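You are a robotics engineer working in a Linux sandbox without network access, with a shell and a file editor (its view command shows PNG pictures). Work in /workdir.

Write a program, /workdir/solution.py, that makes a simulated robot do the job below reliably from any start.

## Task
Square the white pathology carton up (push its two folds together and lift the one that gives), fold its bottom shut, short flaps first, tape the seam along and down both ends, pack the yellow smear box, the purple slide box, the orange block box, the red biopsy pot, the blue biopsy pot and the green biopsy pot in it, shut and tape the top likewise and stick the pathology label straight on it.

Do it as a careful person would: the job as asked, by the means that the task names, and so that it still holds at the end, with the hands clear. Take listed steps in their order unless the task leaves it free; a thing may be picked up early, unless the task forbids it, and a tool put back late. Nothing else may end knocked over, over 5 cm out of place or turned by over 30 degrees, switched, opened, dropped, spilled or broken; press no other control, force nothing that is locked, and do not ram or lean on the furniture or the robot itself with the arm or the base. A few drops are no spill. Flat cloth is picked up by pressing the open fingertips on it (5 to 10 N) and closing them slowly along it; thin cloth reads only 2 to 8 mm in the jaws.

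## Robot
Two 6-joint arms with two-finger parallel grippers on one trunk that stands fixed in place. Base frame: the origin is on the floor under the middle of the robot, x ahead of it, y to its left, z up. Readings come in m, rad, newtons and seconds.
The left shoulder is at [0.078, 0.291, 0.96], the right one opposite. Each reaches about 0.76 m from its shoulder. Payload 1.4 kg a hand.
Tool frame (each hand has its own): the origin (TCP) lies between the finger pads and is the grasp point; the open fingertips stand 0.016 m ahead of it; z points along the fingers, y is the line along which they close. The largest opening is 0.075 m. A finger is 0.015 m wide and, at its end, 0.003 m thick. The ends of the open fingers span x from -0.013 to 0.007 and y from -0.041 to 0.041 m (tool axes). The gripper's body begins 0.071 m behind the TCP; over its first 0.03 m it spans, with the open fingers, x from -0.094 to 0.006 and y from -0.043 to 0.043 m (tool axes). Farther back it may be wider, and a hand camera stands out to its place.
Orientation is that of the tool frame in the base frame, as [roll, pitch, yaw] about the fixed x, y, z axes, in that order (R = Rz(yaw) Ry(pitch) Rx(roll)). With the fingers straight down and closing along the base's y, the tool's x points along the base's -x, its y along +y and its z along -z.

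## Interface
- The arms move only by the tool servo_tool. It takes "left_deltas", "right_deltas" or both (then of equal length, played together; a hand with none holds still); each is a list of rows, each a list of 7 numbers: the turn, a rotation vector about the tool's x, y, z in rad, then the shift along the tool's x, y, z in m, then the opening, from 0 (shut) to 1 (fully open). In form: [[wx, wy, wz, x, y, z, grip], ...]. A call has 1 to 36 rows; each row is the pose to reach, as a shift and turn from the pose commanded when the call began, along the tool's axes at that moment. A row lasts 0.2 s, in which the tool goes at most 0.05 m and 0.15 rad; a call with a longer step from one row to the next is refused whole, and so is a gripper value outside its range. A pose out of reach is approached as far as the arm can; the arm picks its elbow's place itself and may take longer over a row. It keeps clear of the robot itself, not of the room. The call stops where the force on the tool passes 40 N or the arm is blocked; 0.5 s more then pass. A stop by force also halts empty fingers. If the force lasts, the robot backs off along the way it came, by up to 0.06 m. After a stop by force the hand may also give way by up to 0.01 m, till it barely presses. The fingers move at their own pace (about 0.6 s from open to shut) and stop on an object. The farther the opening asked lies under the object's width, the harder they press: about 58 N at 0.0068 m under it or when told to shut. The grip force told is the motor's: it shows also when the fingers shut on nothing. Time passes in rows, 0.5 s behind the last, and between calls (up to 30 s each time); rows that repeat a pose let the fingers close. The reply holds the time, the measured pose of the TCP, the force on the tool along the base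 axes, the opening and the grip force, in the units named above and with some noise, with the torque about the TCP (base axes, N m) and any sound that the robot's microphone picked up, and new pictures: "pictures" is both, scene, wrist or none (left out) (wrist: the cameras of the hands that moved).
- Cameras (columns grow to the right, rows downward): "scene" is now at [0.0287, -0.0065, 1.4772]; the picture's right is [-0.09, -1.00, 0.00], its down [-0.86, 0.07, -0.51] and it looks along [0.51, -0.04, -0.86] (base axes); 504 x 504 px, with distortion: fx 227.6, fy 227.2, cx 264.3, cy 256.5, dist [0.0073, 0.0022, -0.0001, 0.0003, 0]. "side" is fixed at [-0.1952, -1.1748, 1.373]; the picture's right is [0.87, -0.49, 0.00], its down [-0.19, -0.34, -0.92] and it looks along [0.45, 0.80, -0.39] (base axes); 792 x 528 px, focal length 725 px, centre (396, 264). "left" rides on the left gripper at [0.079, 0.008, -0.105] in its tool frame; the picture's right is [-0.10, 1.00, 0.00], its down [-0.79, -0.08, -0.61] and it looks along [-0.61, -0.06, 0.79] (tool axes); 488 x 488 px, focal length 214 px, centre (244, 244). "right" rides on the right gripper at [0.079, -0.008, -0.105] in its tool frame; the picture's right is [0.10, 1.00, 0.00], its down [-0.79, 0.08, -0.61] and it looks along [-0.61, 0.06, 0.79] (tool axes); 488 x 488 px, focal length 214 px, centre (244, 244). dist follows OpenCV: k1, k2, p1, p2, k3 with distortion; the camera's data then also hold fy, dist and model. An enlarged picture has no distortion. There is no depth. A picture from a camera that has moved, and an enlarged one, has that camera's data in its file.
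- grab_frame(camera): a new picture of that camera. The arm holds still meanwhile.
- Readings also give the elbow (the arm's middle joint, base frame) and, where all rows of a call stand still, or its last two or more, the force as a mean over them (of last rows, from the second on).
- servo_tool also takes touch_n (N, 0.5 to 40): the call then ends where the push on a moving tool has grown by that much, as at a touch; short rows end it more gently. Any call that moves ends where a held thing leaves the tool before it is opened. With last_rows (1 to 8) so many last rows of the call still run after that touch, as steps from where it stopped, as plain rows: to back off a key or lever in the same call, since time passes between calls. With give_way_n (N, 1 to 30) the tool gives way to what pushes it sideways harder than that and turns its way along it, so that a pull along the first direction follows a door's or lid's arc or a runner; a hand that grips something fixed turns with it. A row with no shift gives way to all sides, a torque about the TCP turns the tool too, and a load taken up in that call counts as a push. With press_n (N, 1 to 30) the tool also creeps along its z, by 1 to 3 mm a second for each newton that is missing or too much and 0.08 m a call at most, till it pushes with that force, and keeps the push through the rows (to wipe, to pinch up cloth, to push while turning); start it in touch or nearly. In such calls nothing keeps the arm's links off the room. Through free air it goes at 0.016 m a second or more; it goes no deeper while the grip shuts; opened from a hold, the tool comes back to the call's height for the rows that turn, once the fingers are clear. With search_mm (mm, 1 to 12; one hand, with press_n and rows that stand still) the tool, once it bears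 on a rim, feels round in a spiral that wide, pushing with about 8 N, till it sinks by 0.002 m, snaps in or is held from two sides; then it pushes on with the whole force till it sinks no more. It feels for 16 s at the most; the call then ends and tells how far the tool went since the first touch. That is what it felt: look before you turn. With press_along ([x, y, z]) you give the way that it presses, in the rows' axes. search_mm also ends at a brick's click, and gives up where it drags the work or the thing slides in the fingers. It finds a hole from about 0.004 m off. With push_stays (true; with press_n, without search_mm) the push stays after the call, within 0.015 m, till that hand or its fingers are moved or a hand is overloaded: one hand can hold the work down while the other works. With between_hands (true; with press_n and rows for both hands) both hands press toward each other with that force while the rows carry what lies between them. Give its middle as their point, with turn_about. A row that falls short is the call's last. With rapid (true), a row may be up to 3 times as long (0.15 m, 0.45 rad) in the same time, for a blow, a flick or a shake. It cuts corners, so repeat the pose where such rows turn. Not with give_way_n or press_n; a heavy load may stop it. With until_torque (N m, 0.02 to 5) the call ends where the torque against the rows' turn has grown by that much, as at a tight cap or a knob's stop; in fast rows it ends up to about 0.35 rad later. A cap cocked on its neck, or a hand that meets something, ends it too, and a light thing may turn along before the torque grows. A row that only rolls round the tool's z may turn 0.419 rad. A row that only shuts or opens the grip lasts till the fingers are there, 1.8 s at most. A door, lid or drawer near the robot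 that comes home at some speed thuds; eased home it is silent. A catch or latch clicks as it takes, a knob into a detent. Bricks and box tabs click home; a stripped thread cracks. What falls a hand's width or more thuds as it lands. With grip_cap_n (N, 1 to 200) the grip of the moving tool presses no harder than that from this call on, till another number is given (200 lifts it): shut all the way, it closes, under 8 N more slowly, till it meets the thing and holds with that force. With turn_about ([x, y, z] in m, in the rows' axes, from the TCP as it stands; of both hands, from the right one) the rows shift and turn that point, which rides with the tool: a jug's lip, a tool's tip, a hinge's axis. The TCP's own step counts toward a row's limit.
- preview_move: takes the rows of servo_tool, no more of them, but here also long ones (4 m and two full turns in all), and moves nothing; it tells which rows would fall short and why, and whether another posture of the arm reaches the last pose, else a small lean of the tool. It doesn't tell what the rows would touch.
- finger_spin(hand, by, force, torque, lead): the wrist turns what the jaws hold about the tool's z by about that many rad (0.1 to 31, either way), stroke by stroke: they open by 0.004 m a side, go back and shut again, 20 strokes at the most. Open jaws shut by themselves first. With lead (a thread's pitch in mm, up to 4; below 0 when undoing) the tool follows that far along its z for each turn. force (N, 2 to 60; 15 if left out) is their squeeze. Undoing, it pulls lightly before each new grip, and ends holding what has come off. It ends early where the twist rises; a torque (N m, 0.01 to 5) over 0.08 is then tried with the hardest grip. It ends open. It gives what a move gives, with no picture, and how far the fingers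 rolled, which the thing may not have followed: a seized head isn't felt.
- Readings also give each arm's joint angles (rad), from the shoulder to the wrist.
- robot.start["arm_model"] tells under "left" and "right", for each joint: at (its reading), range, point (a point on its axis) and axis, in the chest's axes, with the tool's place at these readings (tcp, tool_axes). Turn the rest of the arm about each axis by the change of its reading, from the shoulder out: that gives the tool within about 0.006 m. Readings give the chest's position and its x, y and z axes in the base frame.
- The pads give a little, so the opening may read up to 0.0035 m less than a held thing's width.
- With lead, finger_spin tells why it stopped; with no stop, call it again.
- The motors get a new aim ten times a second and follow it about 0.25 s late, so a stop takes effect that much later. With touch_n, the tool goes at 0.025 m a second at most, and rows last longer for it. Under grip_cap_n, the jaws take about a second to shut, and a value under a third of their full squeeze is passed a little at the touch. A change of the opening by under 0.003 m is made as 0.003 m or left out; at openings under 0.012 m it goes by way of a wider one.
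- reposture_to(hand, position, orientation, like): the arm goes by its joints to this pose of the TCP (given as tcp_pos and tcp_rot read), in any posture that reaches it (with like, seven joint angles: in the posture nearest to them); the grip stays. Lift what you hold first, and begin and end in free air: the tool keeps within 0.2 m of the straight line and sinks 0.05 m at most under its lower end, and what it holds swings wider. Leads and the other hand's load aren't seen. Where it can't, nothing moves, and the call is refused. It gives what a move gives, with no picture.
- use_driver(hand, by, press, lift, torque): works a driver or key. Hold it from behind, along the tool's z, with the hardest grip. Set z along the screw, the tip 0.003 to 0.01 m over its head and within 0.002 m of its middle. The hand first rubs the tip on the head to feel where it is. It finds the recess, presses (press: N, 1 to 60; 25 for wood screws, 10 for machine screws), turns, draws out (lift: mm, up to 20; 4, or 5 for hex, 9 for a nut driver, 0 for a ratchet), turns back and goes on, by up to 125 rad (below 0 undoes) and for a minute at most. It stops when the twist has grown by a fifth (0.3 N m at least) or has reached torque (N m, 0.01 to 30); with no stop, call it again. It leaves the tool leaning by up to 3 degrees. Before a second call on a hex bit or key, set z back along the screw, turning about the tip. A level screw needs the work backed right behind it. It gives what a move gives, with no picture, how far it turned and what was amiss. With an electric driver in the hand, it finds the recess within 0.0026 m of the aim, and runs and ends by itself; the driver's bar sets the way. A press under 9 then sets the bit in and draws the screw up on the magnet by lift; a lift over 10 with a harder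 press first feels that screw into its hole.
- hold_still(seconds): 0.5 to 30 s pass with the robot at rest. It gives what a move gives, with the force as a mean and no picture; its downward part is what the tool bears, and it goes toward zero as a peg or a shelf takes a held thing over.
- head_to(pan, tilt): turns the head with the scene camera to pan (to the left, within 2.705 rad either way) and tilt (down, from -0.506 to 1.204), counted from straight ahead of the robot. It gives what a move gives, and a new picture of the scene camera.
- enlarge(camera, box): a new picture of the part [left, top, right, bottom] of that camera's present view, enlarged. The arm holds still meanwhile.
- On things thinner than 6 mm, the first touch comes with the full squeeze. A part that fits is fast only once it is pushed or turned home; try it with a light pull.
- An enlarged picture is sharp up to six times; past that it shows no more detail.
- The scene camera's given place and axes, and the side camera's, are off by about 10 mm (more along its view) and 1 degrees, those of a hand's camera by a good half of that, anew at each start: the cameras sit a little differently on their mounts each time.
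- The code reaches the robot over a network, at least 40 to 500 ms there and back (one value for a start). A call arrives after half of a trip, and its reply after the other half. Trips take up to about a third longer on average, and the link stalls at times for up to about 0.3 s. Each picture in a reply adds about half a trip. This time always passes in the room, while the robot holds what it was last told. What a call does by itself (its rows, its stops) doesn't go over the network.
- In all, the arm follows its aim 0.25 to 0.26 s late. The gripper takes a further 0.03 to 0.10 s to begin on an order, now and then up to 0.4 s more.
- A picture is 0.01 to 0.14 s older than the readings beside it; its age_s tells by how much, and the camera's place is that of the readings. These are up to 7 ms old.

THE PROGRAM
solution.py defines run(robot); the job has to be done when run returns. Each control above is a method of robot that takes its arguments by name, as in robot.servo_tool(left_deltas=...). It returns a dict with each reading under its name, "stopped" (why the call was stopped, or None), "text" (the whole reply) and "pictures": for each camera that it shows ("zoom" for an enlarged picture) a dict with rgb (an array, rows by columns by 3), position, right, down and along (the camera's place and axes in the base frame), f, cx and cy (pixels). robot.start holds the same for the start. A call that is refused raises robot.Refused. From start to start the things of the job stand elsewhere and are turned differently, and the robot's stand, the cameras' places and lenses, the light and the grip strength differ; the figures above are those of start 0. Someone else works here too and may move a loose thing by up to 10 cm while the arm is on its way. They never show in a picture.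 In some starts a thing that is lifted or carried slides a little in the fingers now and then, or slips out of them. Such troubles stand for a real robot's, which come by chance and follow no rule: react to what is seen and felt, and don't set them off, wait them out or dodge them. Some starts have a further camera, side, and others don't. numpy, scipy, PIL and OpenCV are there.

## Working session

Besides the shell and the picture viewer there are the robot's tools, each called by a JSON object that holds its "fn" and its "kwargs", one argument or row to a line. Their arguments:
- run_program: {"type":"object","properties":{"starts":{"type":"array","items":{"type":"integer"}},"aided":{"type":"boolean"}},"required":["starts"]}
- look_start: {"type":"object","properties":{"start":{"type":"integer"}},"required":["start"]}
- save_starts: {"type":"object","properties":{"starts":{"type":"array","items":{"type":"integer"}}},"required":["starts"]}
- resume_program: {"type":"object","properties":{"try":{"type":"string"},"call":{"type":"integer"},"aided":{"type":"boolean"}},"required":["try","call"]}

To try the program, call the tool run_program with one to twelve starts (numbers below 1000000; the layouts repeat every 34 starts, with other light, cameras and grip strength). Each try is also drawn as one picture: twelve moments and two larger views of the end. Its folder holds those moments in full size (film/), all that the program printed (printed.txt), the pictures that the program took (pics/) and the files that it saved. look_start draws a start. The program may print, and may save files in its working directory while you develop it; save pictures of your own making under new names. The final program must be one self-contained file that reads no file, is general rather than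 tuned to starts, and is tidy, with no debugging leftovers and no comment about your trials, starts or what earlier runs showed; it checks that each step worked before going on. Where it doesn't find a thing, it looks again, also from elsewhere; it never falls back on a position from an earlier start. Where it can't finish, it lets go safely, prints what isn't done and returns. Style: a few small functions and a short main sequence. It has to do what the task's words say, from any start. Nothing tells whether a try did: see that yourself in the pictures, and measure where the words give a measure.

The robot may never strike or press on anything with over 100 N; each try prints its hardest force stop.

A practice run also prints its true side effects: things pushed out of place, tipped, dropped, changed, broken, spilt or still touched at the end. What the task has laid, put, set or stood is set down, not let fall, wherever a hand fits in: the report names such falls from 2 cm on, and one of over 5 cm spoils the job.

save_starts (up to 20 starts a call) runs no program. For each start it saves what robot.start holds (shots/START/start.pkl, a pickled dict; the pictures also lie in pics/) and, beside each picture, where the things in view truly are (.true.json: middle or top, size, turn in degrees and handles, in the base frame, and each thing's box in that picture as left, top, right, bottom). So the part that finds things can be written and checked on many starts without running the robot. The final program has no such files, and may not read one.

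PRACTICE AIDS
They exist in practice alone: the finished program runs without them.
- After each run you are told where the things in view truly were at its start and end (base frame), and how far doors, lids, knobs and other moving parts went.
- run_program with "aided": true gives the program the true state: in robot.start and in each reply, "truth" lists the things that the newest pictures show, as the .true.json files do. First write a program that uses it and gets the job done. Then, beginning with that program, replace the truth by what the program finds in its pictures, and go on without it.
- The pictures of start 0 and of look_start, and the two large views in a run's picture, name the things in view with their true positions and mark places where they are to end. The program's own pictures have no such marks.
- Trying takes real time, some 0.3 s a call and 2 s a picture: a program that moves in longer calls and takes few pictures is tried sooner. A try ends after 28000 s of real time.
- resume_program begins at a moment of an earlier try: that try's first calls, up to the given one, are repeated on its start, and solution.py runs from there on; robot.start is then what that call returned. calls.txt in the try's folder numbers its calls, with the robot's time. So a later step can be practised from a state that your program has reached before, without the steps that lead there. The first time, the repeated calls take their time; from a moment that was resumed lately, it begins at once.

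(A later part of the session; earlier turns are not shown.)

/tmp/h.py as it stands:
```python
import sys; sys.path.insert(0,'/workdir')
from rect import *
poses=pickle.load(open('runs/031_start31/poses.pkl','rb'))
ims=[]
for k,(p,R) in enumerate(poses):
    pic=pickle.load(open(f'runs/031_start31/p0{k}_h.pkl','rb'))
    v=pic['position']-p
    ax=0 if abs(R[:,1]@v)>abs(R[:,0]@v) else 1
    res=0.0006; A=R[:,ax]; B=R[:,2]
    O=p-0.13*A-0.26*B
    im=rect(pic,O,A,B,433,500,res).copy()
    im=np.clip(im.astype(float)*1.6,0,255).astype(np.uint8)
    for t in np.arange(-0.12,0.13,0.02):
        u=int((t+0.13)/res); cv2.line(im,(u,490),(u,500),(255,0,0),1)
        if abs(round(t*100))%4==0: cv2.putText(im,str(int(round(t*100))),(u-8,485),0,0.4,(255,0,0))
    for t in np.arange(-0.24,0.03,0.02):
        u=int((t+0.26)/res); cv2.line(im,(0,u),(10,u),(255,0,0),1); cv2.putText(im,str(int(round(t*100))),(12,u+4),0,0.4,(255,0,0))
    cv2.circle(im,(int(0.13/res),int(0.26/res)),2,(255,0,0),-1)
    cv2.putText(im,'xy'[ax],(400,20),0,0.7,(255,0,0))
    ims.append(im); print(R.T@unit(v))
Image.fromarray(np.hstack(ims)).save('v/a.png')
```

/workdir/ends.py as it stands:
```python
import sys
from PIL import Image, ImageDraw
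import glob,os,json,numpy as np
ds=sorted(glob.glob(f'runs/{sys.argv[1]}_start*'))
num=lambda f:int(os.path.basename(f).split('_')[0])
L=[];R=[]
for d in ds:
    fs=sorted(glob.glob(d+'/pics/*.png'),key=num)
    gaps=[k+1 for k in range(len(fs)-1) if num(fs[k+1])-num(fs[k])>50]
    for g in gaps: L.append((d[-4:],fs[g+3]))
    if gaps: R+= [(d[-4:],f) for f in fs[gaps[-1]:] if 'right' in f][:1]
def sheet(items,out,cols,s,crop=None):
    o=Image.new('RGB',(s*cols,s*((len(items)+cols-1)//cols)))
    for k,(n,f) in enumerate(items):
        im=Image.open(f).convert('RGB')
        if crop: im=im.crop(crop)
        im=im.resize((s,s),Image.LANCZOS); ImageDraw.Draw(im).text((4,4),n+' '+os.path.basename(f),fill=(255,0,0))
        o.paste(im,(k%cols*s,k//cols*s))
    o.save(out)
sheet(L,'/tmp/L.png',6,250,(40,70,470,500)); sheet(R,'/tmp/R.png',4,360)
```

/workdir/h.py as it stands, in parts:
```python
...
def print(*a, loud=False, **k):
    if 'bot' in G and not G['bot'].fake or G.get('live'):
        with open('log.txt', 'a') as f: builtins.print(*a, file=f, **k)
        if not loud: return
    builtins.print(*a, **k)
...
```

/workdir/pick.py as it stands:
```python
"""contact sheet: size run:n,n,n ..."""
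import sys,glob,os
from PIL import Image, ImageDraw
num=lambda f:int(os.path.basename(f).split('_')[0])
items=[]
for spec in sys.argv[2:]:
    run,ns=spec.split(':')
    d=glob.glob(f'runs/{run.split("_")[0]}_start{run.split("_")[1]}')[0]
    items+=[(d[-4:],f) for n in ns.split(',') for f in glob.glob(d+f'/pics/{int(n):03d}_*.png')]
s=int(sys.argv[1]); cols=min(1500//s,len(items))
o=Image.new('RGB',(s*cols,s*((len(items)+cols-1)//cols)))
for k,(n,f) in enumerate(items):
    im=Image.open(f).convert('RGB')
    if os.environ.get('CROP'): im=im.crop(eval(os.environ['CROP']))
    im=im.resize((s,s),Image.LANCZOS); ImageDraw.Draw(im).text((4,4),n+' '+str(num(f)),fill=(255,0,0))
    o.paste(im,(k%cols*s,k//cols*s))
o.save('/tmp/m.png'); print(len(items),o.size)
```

View /tmp/m.png

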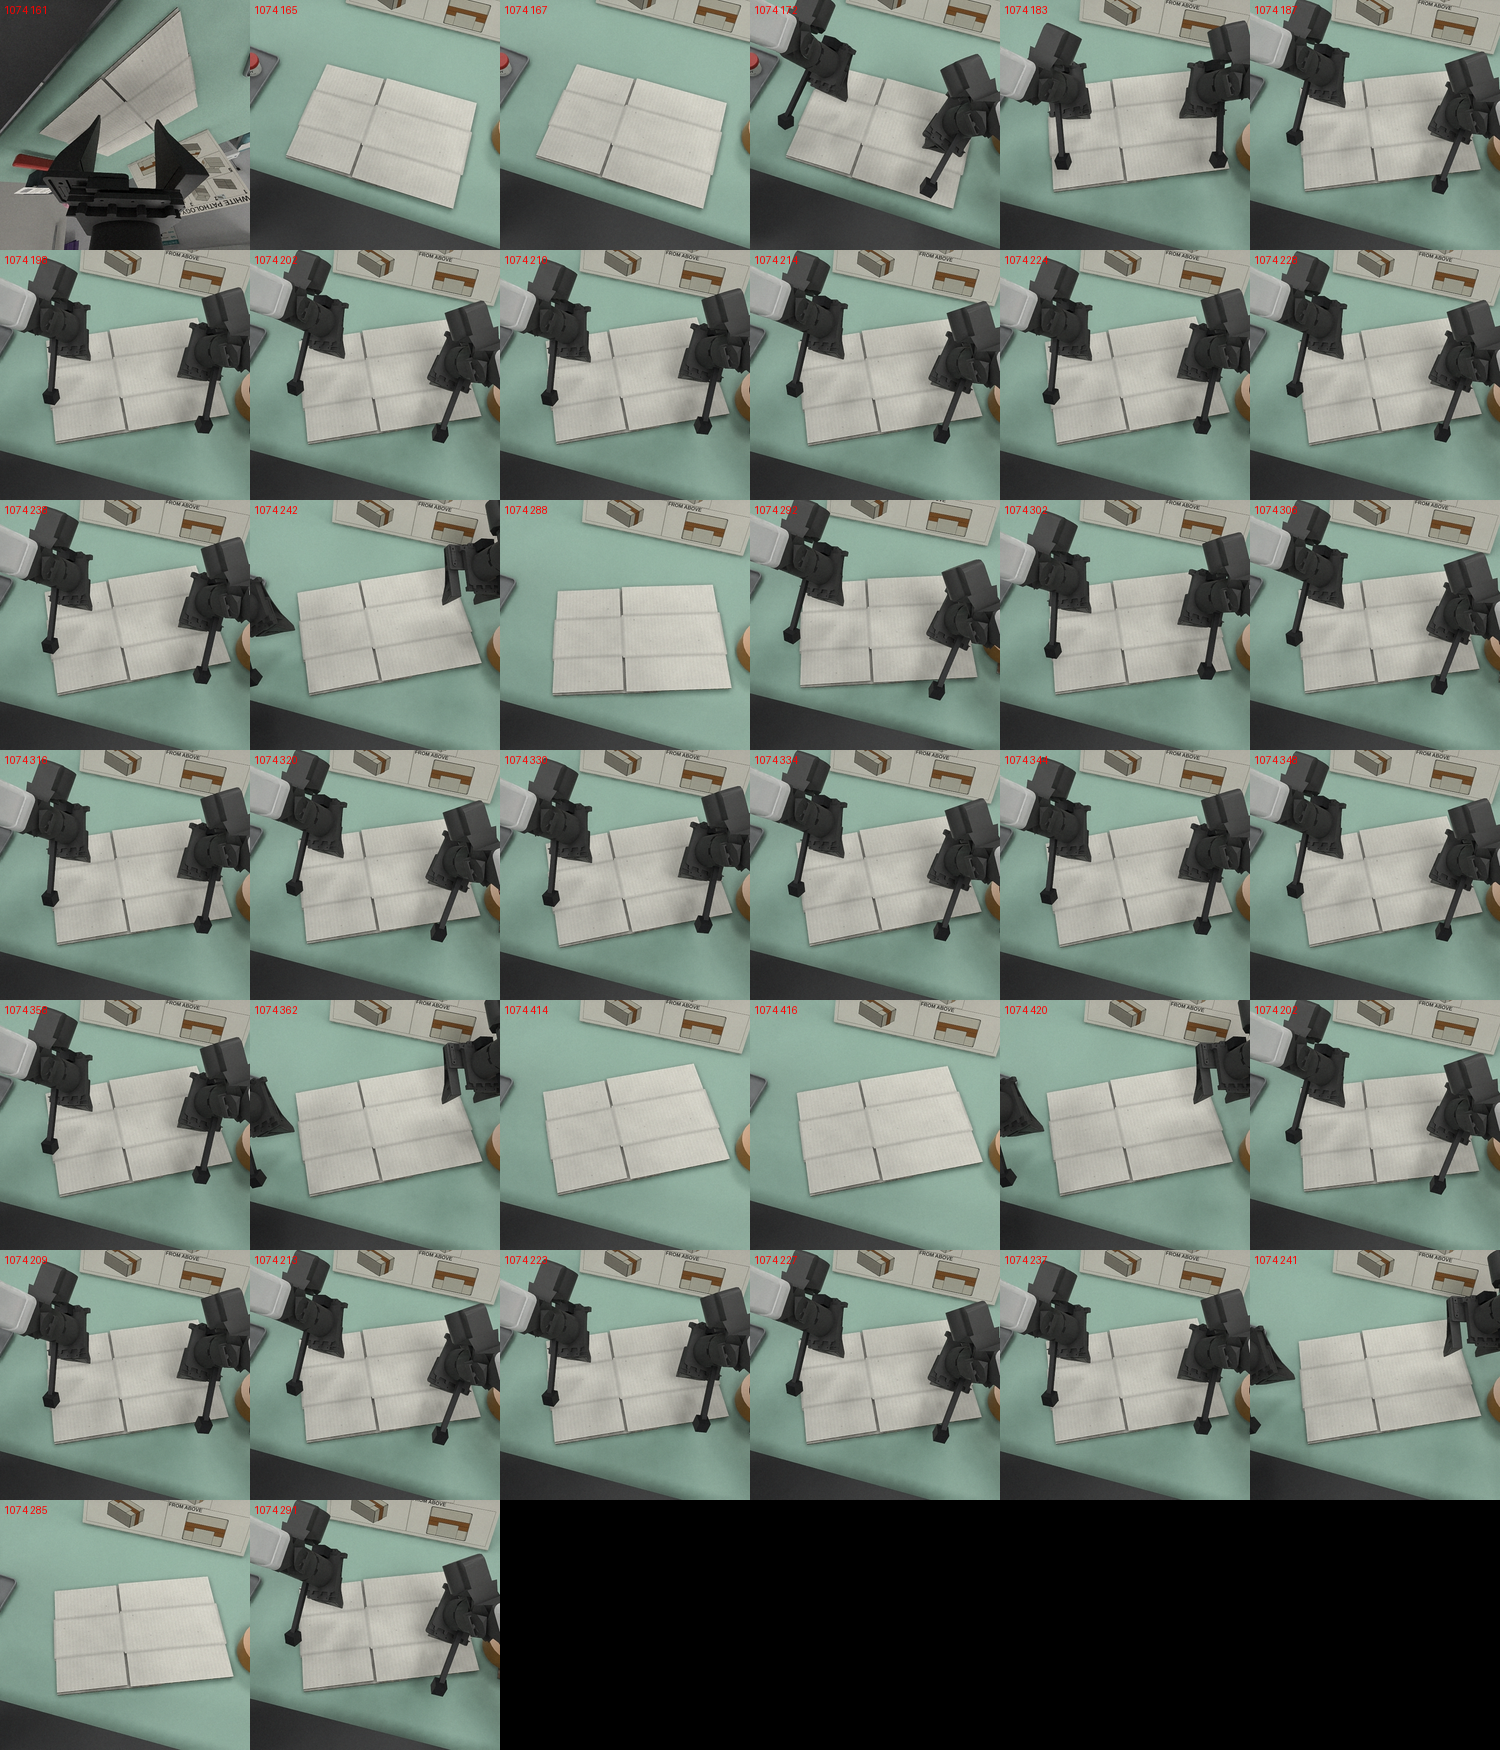

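```bash
cd /workdir && sed -n '/fit 37/,$p' runs/139_start1074/log.txt | sed 's/NOTE [0-9]* square \["left hand out of reach.*//' | grep "touch\|slip\|RETRY" | cut -c1-330; echo; sed -n 397,431p runs/138_start1075/calls.txt | awk '{printf "%.1f ", $2-p; p=$2}'; echo; sed -n 181,217p runs/138_start1075/calls.txt | awk '{printf "%.1f ", $2-p; p=$2}'; echo; grep -n "trace" -A3 h.py | cut -c1-400 | head -12; echo 1075; awk '$1>=166 && $1<=192' runs/139_start1075/trace.txt | cut -c1-230; echo 1074; awk '$1>=243 && $1<=251' runs/139_start1074/trace.txt | cut -c1-230;  echo 1063; awk '$1>=186 && $1<=193' runs/139_start1063/trace.txt | cut -c1-230; sed -n 325,392p src/a_motion.py
```

```text
   touch 0.37 0.003 0.744 0.746 -29.865 [ 0.42   0.09  26.618] 0.0
   a6 F8 slip-0 z17   a8 F11 slip-0 z26   a10 F14 slip-1 z27   a11 F17 slip-1 z29   a11 F20 slip-1 z31   a11 F24 slip-1 z32   a16 F20 slip-4 z40   a22 F15 slip-7 z55   a29 F12 slip-12 z68   a37 F9 slip-18 z85   a46 F8 slip-28 z103   RETRY 377 square square_u:1457 lift_fol:1445 the carton does not open
   touch 0.371 0.001 0.744 0.749 -35.347 [ 0.422  0.096 27.071] 0.0
   a6 F8 slip-1 z15   a8 F11 slip0 z22   a10 F14 slip1 z31   a11 F17 slip1 z34   a11 F20 slip1 z36   a11 F23 slip3 z42   a16 F20 slip1 z47   a22 F15 slip1 z61   a29 F12 slip1 z74   a37 F9 slip0 z88   NOTE 427 square ['stopped in row 3 (left hand): the force on the tool passed its limit at 40 N (the readings are from after the st
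   RETRY 427 square square_u:1457 lift_fol:1440 <genexpr:1440 gives:1435 check_st:387 stopped in row 3 (left hand): the force on the tool passed i

518.9 1.2 0.8 0.9 1.0 1.0 2.8 3.0 1.3 0.1 5.1 0.2 6.9 3.0 1.1 0.1 4.9 1.2 1.0 1.1 0.9 1.0 2.0 1.3 1.0 0.9 1.0 1.2 1.1 1.2 1.0 1.6 1.3 1.0 1.4 
213.0 1.4 1.2 1.1 0.8 1.0 1.1 1.0 1.1 0.8 1.0 1.0 1.1 3.0 2.9 1.4 0.1 3.7 3.4 1.1 0.1 1.4 1.2 0.9 1.0 1.0 2.6 1.8 2.0 1.0 0.2 4.6 1.2 1.1 0.1 4.8 1.2 
2:import os, sys, pickle, json, time, traceback
3-from PIL import Image
4-import main as m
5-from main import *
--
47:            with open('trace.txt', 'a') as f:
48-                builtins.print(self.n, self.stage, line(), *[h[0] + ii(a.at * 1000) + 'e' + ii((a.at - a.goal) * 1000) + 'F' + ii(a.push) + f'w{a.width * 1000:.0f} q' + ii(a.q * 100) + ii((a.q - a.wanted) * 100) for h, a in self.arm.items() if h + '_deltas' in kw], self.sounds(), file=f)
49-        if self.heard('thud') or self.heard('crack'): print('   SOUND', self.n, self.stage, self.sounds(), loud=True)
50-        return reply
--
105:        tb = [t for t in traceback.extract_tb(x[0].__traceback__) if t.name not in ('staged', '<lambda>', 'go', 'both', 'move', 'travel', 'reach', 'route', '<listcomp>', 'persist', 'play')]
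106-        if bot.fake: raise x[0]
1075
167 square touch_fo:1409 l[462 174 795]e[0 -1 2]F[0 0 0]w0 q[5 65 188 20 96 29][0 0 0 1 0 0] 
168 square touch_fo:1409 r[445 -221 790]e[1 0 0]F[0 0 0]w75 q[19 43 202 24 142 29][0 1 -1 1 0 0] 
169 square touch_fo:1409 l[462 174 793]e[1 -1 0]F[0 0 0]w0 q[5 65 188 19 96 28][0 0 0 0 -1 -1] 
170 square touch_fo:1409 l[461 176 791]e[0 1 -2]F[0 0 0]w0 q[5 65 188 20 97 29][0 0 0 0 1 0] 
171 square touch_fo:1409 l[460 174 792]e[-1 -1 -1]F[0 0 0]w0 q[5 65 188 19 96 28][0 0 0 0 -1 0] 
172 square touch_fo:1410 l[458 174 760]e[-3 -1 -3]F[0 0 0]w0 q[5 74 190 10 95 28][0 1 0 0 -1 0] r[440 -222 757]e[-4 -2 -3]F[0 0 0]w75 q[19 50 207 13 142 29][0 0 1 0 0 0] 
173 square touch_fo:1411 l[461 176 759]e[-1 1 -4]F[0 0 0]w0 q[5 74 190 10 97 28][0 1 0 0 0 -1] r[444 -221 758]e[-1 -1 -2]F[0 0 0]w75 q[19 50 206 12 142 30][0 0 0 0 0 0] 
174 square touch_fo:1411 l[463 175 765]e[1 0 2]F[0 0 0]w0 q[5 72 190 10 96 29][0 -1 0 0 0 1] r[447 -220 762]e[2 0 2]F[0 0 0]w75 q[19 50 206 13 142 29][0 0 0 0 0 0] 
175 square touch_fo:1412 l[461 175 750]e[-1 0 7]F[0 0 -3]w0 q[5 77 190 6 95 30][0 -2 0 2 -1 1] r[445 -222 740]e[0 -1 0]F[0 0 -3]w75 q[19 56 207 7 142 28][0 0 -1 1 0 -1] 
176 square touch_fo:1415 r[449 -218 751]e[5 1 3]F[0 0 0]w75 q[20 53 205 9 142 29][0 0 -2 1 0 0] 
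177 square touch_fo:1418 r[448 -218 751]e[3 1 3]F[0 0 0]w75 q[20 53 206 9 142 29][0 0 -1 1 0 0] 
178 square touch_fo:1418 r[443 -219 747]e[-2 0 -1]F[0 0 0]w75 q[20 53 208 8 142 29][0 0 1 -1 0 0] 
179 square touch_fo:1415 r[443 -216 746]e[-1 -1 -2]F[0 0 0]w75 q[21 53 208 7 142 31][0 0 1 -2 0 0] 
180 square touch_fo:1418 r[447 -214 750]e[2 1 2]F[0 0 0]w75 q[21 53 206 9 143 30][0 0 -1 0 0 0] 
181 square touch_fo:1418 r[442 -215 747]e[-3 0 -1]F[0 0 0]w75 q[21 53 207 9 143 31][0 0 1 0 0 0] 
182 square touch_fo:1415 r[445 -211 748]e[0 0 0]F[0 0 0]w75 q[22 54 206 9 143 32][0 0 0 0 0 0] 
183 square touch_fo:1415 r[444 -207 747]e[-1 -2 -1]F[0 0 0]w75 q[23 54 206 9 144 33][0 0 0 0 0 0] 
184 square touch_fo:1418 r[444 -205 747]e[-1 0 -1]F[0 0 0]w75 q[23 54 205 9 144 33][0 0 0 0 0 0] 
185 square touch_fo:1415 r[445 -205 747]e[-1 -6 -1]F[0 0 0]w75 q[24 55 205 10 146 34][-1 0 0 1 1 -1] 
186 square touch_fo:1419 l[461 175 747]e[-1 4 -3]F[0 0 -3]w0 q[6 77 190 7 98 30][-1 0 0 1 1 1] 
187 square touch_fo:1420 l[460 173 748]e[-2 2 -2]F[0 -4 -2]w0 q[6 77 190 7 97 30][0 0 0 1 1 1] r[446 -203 748]e[1 -3 0]F[0 4 0]w75 q[25 55 205 9 145 34][0 0 0 0 1 0] 
188 square gives:1435 l[459 172 749]e[-3 1 -2]F[0 -8 -3]w0 q[6 76 190 7 97 31][0 0 0 1 1 1] r[444 -201 760]e[-2 0 -3]F[0 8 0]w75 q[25 51 204 13 144 33][0 0 1 -1 0 -1] 
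189 square gives:1435 l[458 171 749]e[-3 1 -2]F[0 -11 -3]w0 q[6 76 190 7 97 30][0 0 0 1 0 1] r[444 -199 766]e[-3 2 -2]F[0 11 -1]w75 q[25 50 202 17 144 33][1 0 0 1 0 0] 
190 square gives:1435 l[458 170 749]e[-4 0 -2]F[-1 -14 -3]w0 q[6 76 190 7 97 30][0 0 0 1 0 1] r[445 -198 773]e[-1 3 1]F[1 14 -1]w75 q[25 48 202 17 143 34][1 0 0 0 -1 0] 
191 square gives:1435 l[457 169 749]e[-4 -2 -1]F[-1 -16 -3]w0 q[7 76 191 7 97 31][0 0 0 1 0 1] r[444 -195 776]e[-3 5 0]F[1 16 -1]w75 q[26 47 202 18 143 34][1 0 1 0 -1 0] 
192 square gives:1435 l[457 168 749]e[-5 -2 -1]F[-1 -19 -3]w0 q[7 76 190 7 96 31][0 0 0 1 0 1] r[445 -194 778]e[-1 6 2]F[1 19 -1]w75 q[26 47 202 18 142 34][1 -1 0 0 -2 0] 
1074
243 square touch_fo:1419 l[332 270 743]e[-3 3 0]F[0 0 -3]w0 q[-30 42 277 -59 102 37][-2 -1 0 2 0 -1] 
244 square touch_fo:1420 l[332 268 744]e[-3 1 1]F[2 -4 -2]w0 q[-30 42 277 -58 101 37][-2 -1 0 2 -1 -1] r[497 -65 747]e[-1 1 1]F[-2 4 0]w75 q[48 92 135 53 135 10][0 0 0 0 -1 1] 
245 square gives:1435 l[333 267 744]e[-2 0 1]F[4 -7 -3]w0 q[-30 42 277 -60 101 38][-1 -1 0 1 -1 0] r[492 -65 759]e[-4 -1 -3]F[-4 7 0]w75 q[48 90 134 58 135 10][0 0 0 1 -1 0] 
246 square gives:1435 l[338 268 744]e[3 1 2]F[5 -10 -3]w0 q[-30 43 277 -63 101 38][-1 1 0 -3 -1 -1] r[492 -64 763]e[-5 -1 -4]F[-5 10 -1]w75 q[48 89 134 59 135 10][0 1 0 1 -1 0] 
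247 square gives:1435 l[338 267 745]e[3 0 2]F[6 -12 -3]w0 q[-29 43 277 -63 101 38][-1 0 0 -3 -2 0] r[491 -63 769]e[-5 0 -3]F[-6 12 -1]w75 q[48 88 134 60 134 10][0 0 1 1 -2 0] 
248 square gives:1435 l[338 266 745]e[3 -1 2]F[7 -15 -3]w0 q[-29 43 277 -63 101 38][0 0 0 -3 -2 0] r[490 -61 771]e[-6 1 -4]F[-7 15 -1]w75 q[49 87 133 61 134 10][0 1 1 1 -2 0] 
249 square gives:1435 l[338 265 745]e[3 -1 3]F[8 -17 -3]w0 q[-29 43 276 -63 100 38][0 1 0 -3 -2 0] r[490 -58 777]e[-6 4 2]F[-8 17 -2]w75 q[49 86 132 62 134 10][0 0 0 1 -2 0] 
250 square gives:1435 l[339 270 745]e[4 3 2]F[9 -20 -3]w0 q[-30 43 276 -63 101 38][-1 0 0 -2 -1 0] r[493 -66 777]e[-2 -4 2]F[-9 20 -2]w75 q[49 86 132 63 137 9][0 0 0 2 1 0] 
251 square release:416 l[342 264 751]e[3 -6 7]F[0 0 0]w19 q[-29 43 276 -64 98 39][0 0 0 -2 -4 1] 
1063
186 square touch_fo:1420 l[422 165 743]e[-1 3 1]F[0 -4 -2]w0 q[14 58 225 -27 118 35][-1 -1 0 1 0 0] r[459 -199 750]e[2 7 1]F[0 4 0]w75 q[20 65 187 26 130 18][1 0 0 -1 -2 1] 
187 square gives:1435 l[422 164 743]e[-1 2 1]F[1 -8 -3]w0 q[14 58 225 -27 118 35][-1 -1 0 0 0 0] r[456 -197 763]e[-3 1 -2]F[-1 8 0]w75 q[20 62 185 32 130 18][-1 0 0 0 -3 -1] 
188 square gives:1435 l[424 163 744]e[1 0 2]F[1 -11 -3]w0 q[14 58 225 -28 118 36][0 0 0 0 0 1] r[453 -195 767]e[-6 2 -3]F[-1 11 -1]w75 q[21 61 185 35 130 18][0 0 1 1 -3 -1] 
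189 square gives:1435 l[425 162 744]e[2 0 2]F[1 -14 -3]w0 q[14 58 225 -28 118 36][0 0 0 -1 0 1] r[453 -193 772]e[-6 3 -2]F[-1 14 -1]w75 q[21 60 184 37 130 18][0 0 0 1 -3 -1] 
190 square gives:1435 l[425 161 744]e[2 -1 2]F[1 -16 -3]w0 q[14 58 225 -29 117 36][0 0 0 -1 -1 1] r[453 -191 778]e[-6 5 1]F[-1 16 -2]w75 q[21 59 184 38 129 19][0 0 0 2 -4 0] 
191 square gives:1435 l[426 161 746]e[3 -1 4]F[2 -19 -3]w0 q[14 58 225 -29 118 36][0 -1 0 -1 -1 1] r[454 -190 779]e[-6 6 1]F[-2 19 -2]w75 q[22 59 183 38 129 19][0 0 0 2 -4 0] 
192 square gives:1435 l[425 165 746]e[2 2 4]F[2 -22 -3]w0 q[13 58 225 -27 117 36][-1 -1 0 0 -1 1] r[458 -197 779]e[-1 -1 1]F[-2 22 -2]w75 q[21 59 183 38 133 19][0 0 0 1 0 0] 
193 square release:416 l[426 161 749]e[0 -3 3]F[0 0 0]w18 q[14 57 225 -28 116 36][0 0 0 0 -1 0] 
                       'platform': ([0.0426, 0, 0.819], level, [0.1216, 0.4354, 0.035]),
                       'mast': ([-0.02, 0, 1.2], level, [0.07, 0.07, 0.4]), 'head': ([0, 0, 1.5], level, [0.13, 0.13, 0.13])}

    def call(self, name, **arguments):
        try:
            reply = getattr(self.robot, name)(**arguments)
        except self.robot.Refused as refusal:
            raise Trouble(str(refusal)) from refusal
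        if 'left_tcp_pos' in reply:
            self.last = reply
            for arm in self.arm.values():
                arm.read(reply)
        return reply

    def heard(self, sound):
        return any(line.startswith('heard') and sound in line for line in self.last['text'].split('\n'))

    def play(self, rows, **options):
        """Send rows of commanded poses (p, R, grip), in as many calls as they need; a long first step is divided.
        A row that falls short ends its call for both hands."""
        while all(rows.values()):
            parts = 1 + int(max(np.linalg.norm(self.arm[h].row(*poses[0])[:6] / np.repeat([0.3, 0.07], 3)) for h, poses in rows.items()))
            rows = {h: [toward(self.arm[h].sent, poses[0], t / parts) for t in range(parts)] + poses for h, poses in rows.items()}
            deltas = {h: np.array([self.arm[h].row(*pose) for pose in poses[1:37]]) for h, poses in rows.items()}
            n = min(1 + np.argmax(np.r_[np.linalg.norm(d[:-1, :3], axis=1) > 1.8, True]) for d in deltas.values())
            reply = self.call('servo_tool', rapid=True, **{h + '_deltas': d[:n].tolist() for h, d in deltas.items()}, **options)
            short = re.findall(r'(\w+) hand out of reach.*?row (\d+).*?short by ([\d.]+)', reply['text'])
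            n = min([n] + [int(row) for _, row, _ in short])
            for h, poses in rows.items():
                lack = sum(float(way) for hand, _, way in short if hand == h)
                self.arm[h].sent = toward(poses[n], poses[n - 1], lack / max(lack, np.linalg.norm(poses[n][0] - poses[n - 1][0]), 1e-6))[:2]
            self.check_stop(rows)
            for h, _, way in short:
                if float(way) > 0.02:
                    self.arm[h].restart()
                    raise NoWay(f'the {h} hand falls short')
            rows = {h: poses[max(n, parts) + 1:] for h, poses in rows.items()}

    def renew(self, h):
        """Rows count from the last command, so their errors add up; this tells a free hand its whole pose anew."""
        arm = self.arm[h]
        arm.way = np.sign(arm.wanted - arm.q)
        p, R, _ = arm.command()
        with contextlib.suppress(Trouble):
            self.call('reposture_to', hand=h, position=p.tolist(), orientation=Rotation.from_matrix(R).as_euler('xyz').tolist(),
                      like=np.insert(arm.q, 2, 0).tolist())
            arm.sent = p, R
        self.check_stop([h])

    def check_stop(self, moved):
        """A stop makes both hands' commands their measured poses; a hand that was only holding takes up its push again."""
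        why = self.last['stopped']
        if not why:
            return
        for h, arm in self.arm.items():
            arm.sent = arm.reading
            if h in moved or not arm.push.any():
                arm.restart()
        for h, arm in self.arm.items():
            if arm.push.any():
                push, arm.push = arm.push, NO_PUSH
                self.go(h, push=push)
        raise Stopped(why)

    def move(self, paths, speed=0.15, spin=0.6, rest=1, **options):
        """paths: hand -> waypoints (p, R, grip, push), None or left out for unchanged, passed in step by the hands."""
        rows, arms = {h: [] for h in paths}, {h: copy.copy(self.arm[h]) for h in paths}
        for k in range(max(map(len, paths.values()))):
```

```bash
cd /workdir && grep -h "   touch 0" runs/1[0-3][0-9]_start*/log.txt | awk '{print $4, int($6)}' | sort | uniq -c; grep -n "force" src/a_motion.py | head -20; python pick.py 500 138_1075:181,396,397 >/dev/null
```

```text
      2 -0.0 0
      2 -0.001 0
      1 0.0 0
     19 0.001 0
      1 0.002 0
      1 0.004 0
      1 0.739 -24
      1 0.741 -24
      1 0.741 -29
      3 0.742 -24
      1 0.742 -29
      1 0.742 -35
      2 0.743 -24
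      5 0.743 -29
      2 0.743 -35
      1 0.744 -24
      4 0.744 -29
      5 0.744 -35
      1 0.745 -24
      2 0.745 -35
      4 0.746 -35
      2 0.747 -35
      1 0.748 -24
      1 0.748 -35
270:        def torque(place, force, joints=6):
271:            return (np.cross(place - points, force) * axes).sum(1) * (np.arange(6) < joints)
415:        """Open the fingers, and only then lift the cap on their force."""
```

View /tmp/m.png

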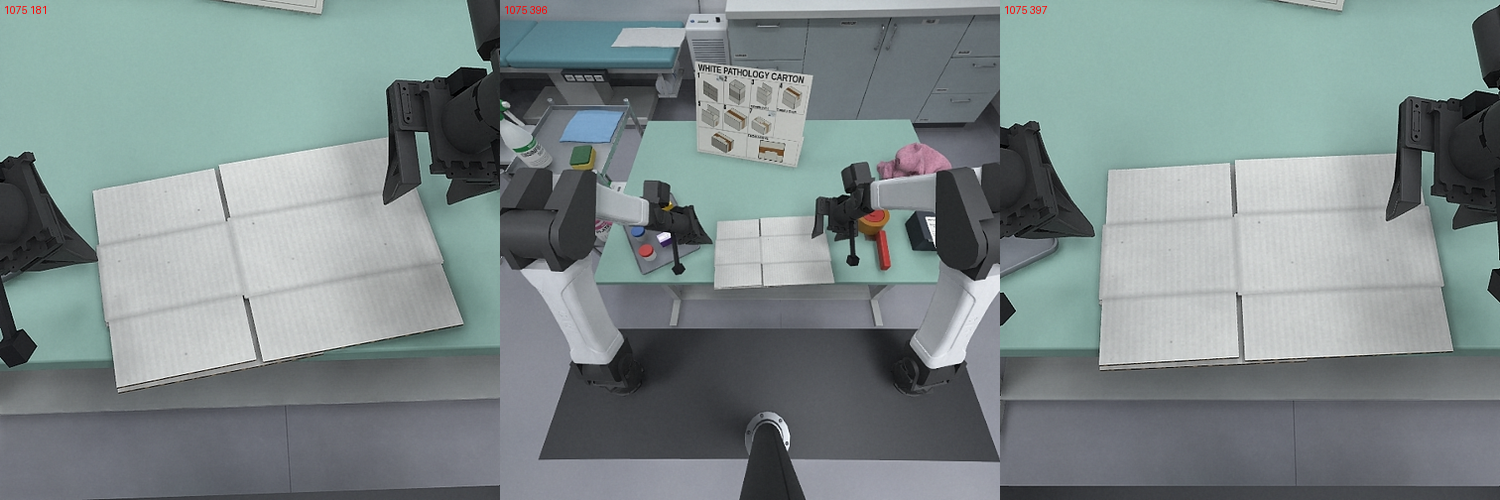

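```bash
cd /workdir && python - <<'E'
for run in ('139_start1075','138_start1075','138_start1077','138_start1074','133_start1055'):
    L=[l.split() for l in open(f'runs/{run}/calls.txt')]
    L=[l for l in L if l[0].isdigit()]
    print(run); seq=[];p=0;n=0
    for l in L[140:760]:
        t=float(l[1])
        if l[3]=='enlarge':
            if len(seq)>26: print(' ',l[0],len(seq),' '.join(seq)); n+=1
            seq=[]
            if n>=(8 if '1075' in run else 5 if '1055' not in run else 3): break
        else: seq.append(f'{(t-p)*10:.0f}'+('' if l[3]=='servo_tool' else l[3][0]))
        p=t
E
cat runs/133_start1055/printed.txt | cut -c1-90; sed -n 392,445p src/a_motion.py; sed -n 264,300p src/a_motion.py; grep -n "def find_flat" -A22 src/b_scene.py
```

```text
139_start1075
  202 35 15 12 10 10 9 10 10 10 19 14 10 10 10 10 10 12 12 10 11 14 14 14 12 11 12 12 12 12 13 14 15 14 13 42 12
138_start1075
  197 32 15 11 10 10 10 11 10 20 14 10 9 12 12 12 16 13 10 14 12 11 8 10 11 10 11 8 10 10 11 30 29 14h
  264 32 52 12 10 10 10 9 20 12 10 10 11 10 12 12 16 13 10 12 12 12 7 10 10 10 12 7 11 10 10 28 30 13h
  367 32 52 11 10 11 10 10 9 20 12 10 11 10 12 12 14 15 10 14 12 12 7 10 10 10 11 8 10 10 9 28 32 14h
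  406 32 49 12 10 10 9 10 10 10 20 11 10 12 12 11 14 14 10 14 11 12 8 10 9 10 12 8 9 10 10 28 30 13h
  446 33 49 12 10 11 9 10 20 13 10 9 10 12 11 12 10 16 13 10 14 12 12 7 10 10 9 12 8 10 10 9 28 30 14h
  488 35 47 12 9 10 10 10 11 10 20 14 9 12 10 12 9 12 16 14 14 16 12 12 12 8 9 10 10 12 8 9 10 10 28 28 13h
  594 35 48 12 11 10 10 9 10 20 14 10 9 10 10 11 12 12 14 14 14 15 12 12 12 7 10 10 10 11 8 10 10 10 27 30 13h
138_start1077
  206 38 16 12 11 10 11 11 12 10 21 12 11 13 12 14 12 14 15 12 13 12 13 12 13 11 12 9 11 10 11 12 9 10 11 11 32 30 9r 14h
  259 46 16 13 10 11 11 10 11 20 13 10 11 10 13 10 12 13 12 15 14 13 13 13 12 13 14 15 16 14 16 14 15 29 12 13 8 11 11 10 14 8 11 10 11 31 28 15h
  308 42 49 13 11 12 10 13 12 11 20 13 10 11 10 11 11 14 10 11 12 13 13 14 15 12 13 12 25 13 14 13 9 11 10 11 12 9 10 11 11 31 29 15h
  370 40 49 13 10 11 11 20 13 11 11 11 13 12 13 13 14 15 12 15 12 13 13 12 15 14 19 18 13 13 8 11 11 11 12 9 10 11 12 31 29 15h
  436 45 15 12 11 11 11 12 11 21 13 11 10 11 10 11 12 11 10 12 13 10 13 14 15 12 13 12 13 13 14 15 14 15 14 15 43 13 17 37 26 79 11 37 27 33 12h
138_start1074
  265 40 15 12 11 10 10 10 11 10 20 14 10 11 12 10 12 12 14 14 14 12 12 13 12 11 12 9 10 8 8 8 8 14 8 11 10 10 54 34 8r 15h
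  364 49 15 13 10 10 10 10 11 20 12 10 10 10 13 12 12 10 10 13 14 14 12 13 12 12 12 12 15 14 15 14 14 14 28 15 12 8 10 8 9 8 8 13 8 10 12 11 35 34 14h
  413 42 51 12 10 11 10 12 10 10 19 8 13 10 10 12 10 10 13 10 10 12 12 15 14 12 13 22 12 12 12 9 10 8 8 8 13 8 10 10 11 35 35 14h
  461 41 47 13 12 10 10 11 10 10 16 9 8 12 10 10 10 13 12 12 12 15 14 12 10 21 12 13 12 8 10 8 8 9 8 12 8 10 10 11 33 34 14h
  506 38 49 12 10 11 10 10 10 10 17 8 8 12 10 11 10 12 12 13 12 14 14 12 19 12 12 12 8 11 8 8 10 12 8 13 10 10 8 15h
133_start1055
  230 48 15 13 10 10 10 10 11 10 21 12 10 10 10 12 10 10 12 10 12 10 10 12 15 14 12 12 12 12 13 12 13 15 14 10 12 8 11 10 10 12 8 10 10 10 28 30 9r 14h
  287 38 15 12 10 10 11 11 20 12 10 13 12 12 12 14 14 12 13 12 12 12 14 14 23 17 12 12 8 10 10 10 12 8 11 10 10 26 30 15h
  335 41 53 12 11 10 10 10 10 10 20 12 10 10 10 10 11 11 13 12 12 14 14 12 12 10 10 10 14 14 14 14 43 12 16 28 26 78 10 36 26 35 12h
square_up has not worked: stopped in row 3 (left hand): the force on the tool passed its l
square_up has not worked: the carton does not open.
Done.
        for k in range(max(map(len, paths.values()))):
            legs, n = {}, 1
            for h, way in paths.items():
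                arm = arms[h]
                now = (arm.goal, arm.R, arm.grip, arm.push)
                p, R, grip, push = [a if b is None else b for a, b in zip(now, (*way[min(k, len(way) - 1)], None, None, None))]
                legs[h] = now, p - now[0], turn_of(arm.R.T @ R), grip, push - arm.push
                n = max(n, *(np.linalg.norm(legs[h][i]) / most for i, most in ((1, 0.2 * speed), (2, 0.2 * spin), (4, 2))))
            n = int(np.ceil(n - 1e-6))
            for h, (now, shift, twist, grip, more) in legs.items():
                rows[h] += [arms[h].reach(now[0] + shift * t, now[1] @ turn(twist * t), grip, now[3] + more * t)
                            for t in np.arange(1, n + 1) / n]
        for h in paths:
            vars(self.arm[h]).update(vars(arms[h]))
        self.play({h: r + r[-1:] * rest for h, r in rows.items()}, **options)

    def go(self, h, p=None, R=None, grip=None, push=None, **options):
        self.move({h: [(p, R, grip, push)]}, **options)

    def both(self, steps, **options):
        self.move({h: [step[h] for step in steps] for h in steps[0]}, **options)

    def release(self, h, grip):
        """Open the fingers, and only then lift the cap on their force."""
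        self.go(h, grip=grip, rest=2)
        self.go(h, rest=0, grip_cap_n=200)

    def use(self, tip):
        for arm in self.arm.values():
            arm.tip = tip

    def settle(self, *hands, within=0.002, tries=2):
        for _ in range(tries):
            off = [h for h in hands or HANDS if self.arm[h].error() > within]
            if any(self.arm[h].error() > 0.07 for h in off):
                raise Trouble('a hand is held up')
            if off:
                self.play({h: [self.arm[h].learn()] * 2 for h in off})

    def track(self, steps, speed=0.05, within=0.004, most=8):
        """Pass the steps one by one; what a tip falls short by is added to its push, up to most newtons."""
        extra = {h: NO_PUSH for h in steps[0]}
        for step in steps:
            for _ in range(3):
                self.move({h: [(p, R, g, push + extra[h])] for h, (p, R, g, push) in step.items()}, speed=speed, rest=0)
                short = {h: self.arm[h].goal - self.arm[h].at for h in step}
                for h in step:
                    more = extra[h] + 180 * short[h]
                    extra[h] = more * most / max(np.linalg.norm(more), most)
                if max(map(np.linalg.norm, short.values())) < within:
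                    break

    def clearance(self, h, q, grip=None, but=()):
        """The least gap between an arm in these postures and the things, the other arm and its own shoulder."""

    def aim(self, q, grip, push):
        """The joints give under the push and the load, and their friction grows with all that they bear."""
        self.p, self.R, points, axes = self.chain.links(q)
        self.wanted, self.grip, self.push = q, grip, push

        def torque(place, force, joints=6):
            return (np.cross(place - points, force) * axes).sum(1) * (np.arange(6) < joints)

        pushing, lifting = torque(self.goal, push), torque(self.p + self.R @ self.centre, self.weight * Z)
        own = (torque(points[1:3].mean(0), 15 * Z, 2) + torque(points[2:4].mean(0), 12 * Z, 3) + torque(points[4], 6 * Z, 4)
               + torque(self.p - self.R @ [0.03, 0, 0.1], 8 * Z))
        self.bend = (pushing + lifting) / self.STIFFNESS + self.SAG
        self.friction = self.FRICTION + self.DRAG * np.abs(pushing + lifting + own)
        urge = q + 0.15 * pushing / self.STIFFNESS
        turns = np.abs(urge - self.turned) > 0.0015
        self.way = np.where(turns, np.sign(urge - self.turned), self.way)
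        self.turned = np.where(turns | ((urge - self.turned) * self.way > 0), urge, self.turned)
        return self.command()

    def reach(self, p, R, grip, push):
        q, miss = self.chain.near(p, R, self.wanted, tip=self.tip, margin=0.04)
        dev('miss', self.name, miss)
        if miss > self.MISS:
            raise NoWay(f'the {self.name} hand cannot reach {np.round(p, 3)}')
        return self.aim(q, grip, push)

    def learn(self, normal=None):
        """Trim the command by what is left of the error; in touch with a face, take the face's place as felt."""
        if normal is not None:
            self.p = self.p + normal * ((self.at - self.goal) @ normal)
            before, self.wanted = self.wanted, self.chain.near(self.p, self.R, self.wanted)[0]
            self.turned = self.turned + self.wanted - before
        error = self.wanted - self.q
        trim = self.trim + error * np.where(error * self.way > 0, 0.9, 0.4)
        self.way = np.where(np.abs(error) > 0.003, np.sign(error), self.way)
        least, most = self.limits - self.wanted - self.lead()
351:    def find_flat(self):
352-        def hints(view):
353-            plan = self.plan(view, TABLE)
354-            return [(np.r_[p, 0, 0], 0.06, 90) for p in self.patches(pale(plan) & (plan.max(-1) > 140) & self.near, 0.25)]
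355-
356-        def check(view, values, share):
357-            if self.box is None:
358-                ways = [values, values + [0, 0, 180, 0]]
359-                values = min(ways, key=lambda way: view.sample(view.tone, view.project(flat_wire(way)[0][::3].reshape(2, 4, 3).mean(1))).sum())
360-            elif share < 0.9 and self.pried:
361-                fits = [fit(flat_wire, view.search(flat_wire, np.r_[self.box.values, gape], 0.1, 24), [0.01, 0.01, 4, 0.2 + min(gape, 4)], [view], (7, 4, 3))
362-                        for gape in (0, 5, 10, 16, 24, 33, 44, 56, 70)]
363-                values, seen, found = max(fits, key=lambda result: 2 * result[2].sum() - result[1].sum())
364-                dev("fit", "gape", view, flat_wire, values, seen, found)
365-                share = found.sum() / (seen.sum() + 4)
366-            return share, values
367-
368-        values = self.locate('flat carton', flat_wire, 0.55, self.box and np.r_[self.box.values, self.gape], hints, 0.65, check, [0.2 + min(self.gape, 4)])
369-        self.gape = values[3] * (values[3] > 2)
370-        return self.expect_box(Pose(values, wrap(values[2]), TABLE))
371-
372-    def find_box(self, *doubtful, least=0.6):
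373-        """The squared carton, with its skew and the angles of its flaps; the doubtful flaps are looked for at every angle."""
```

```bash
cd /workdir && cmp safe_134.py solution.py && echo same && python ends.py 138; ls runs | grep '^138'; ls runs/138_start1071 runs/138_start1071/pics | tail -30
```

```text
same
138_start1071
138_start1072
138_start1073
138_start1074
138_start1075
138_start1076
138_start1077
138_start1078
138_start1079
138_start1080
138_start1081
962_scene.json
962_scene.png
963_zoom.json
963_zoom.png
964_scene.json
964_scene.png
965_zoom.json
965_zoom.png
966_scene.json
966_scene.png
967_zoom.json
967_zoom.png
969_scene.json
969_scene.png
970_zoom.json
970_zoom.png
979_scene.json
979_scene.png
980_zoom.json
980_zoom.png
981_scene.json
981_scene.png
982_zoom.json
982_zoom.png
984_right.json
984_right.png
993_scene.json
993_scene.png
994_zoom.json
994_zoom.png
```

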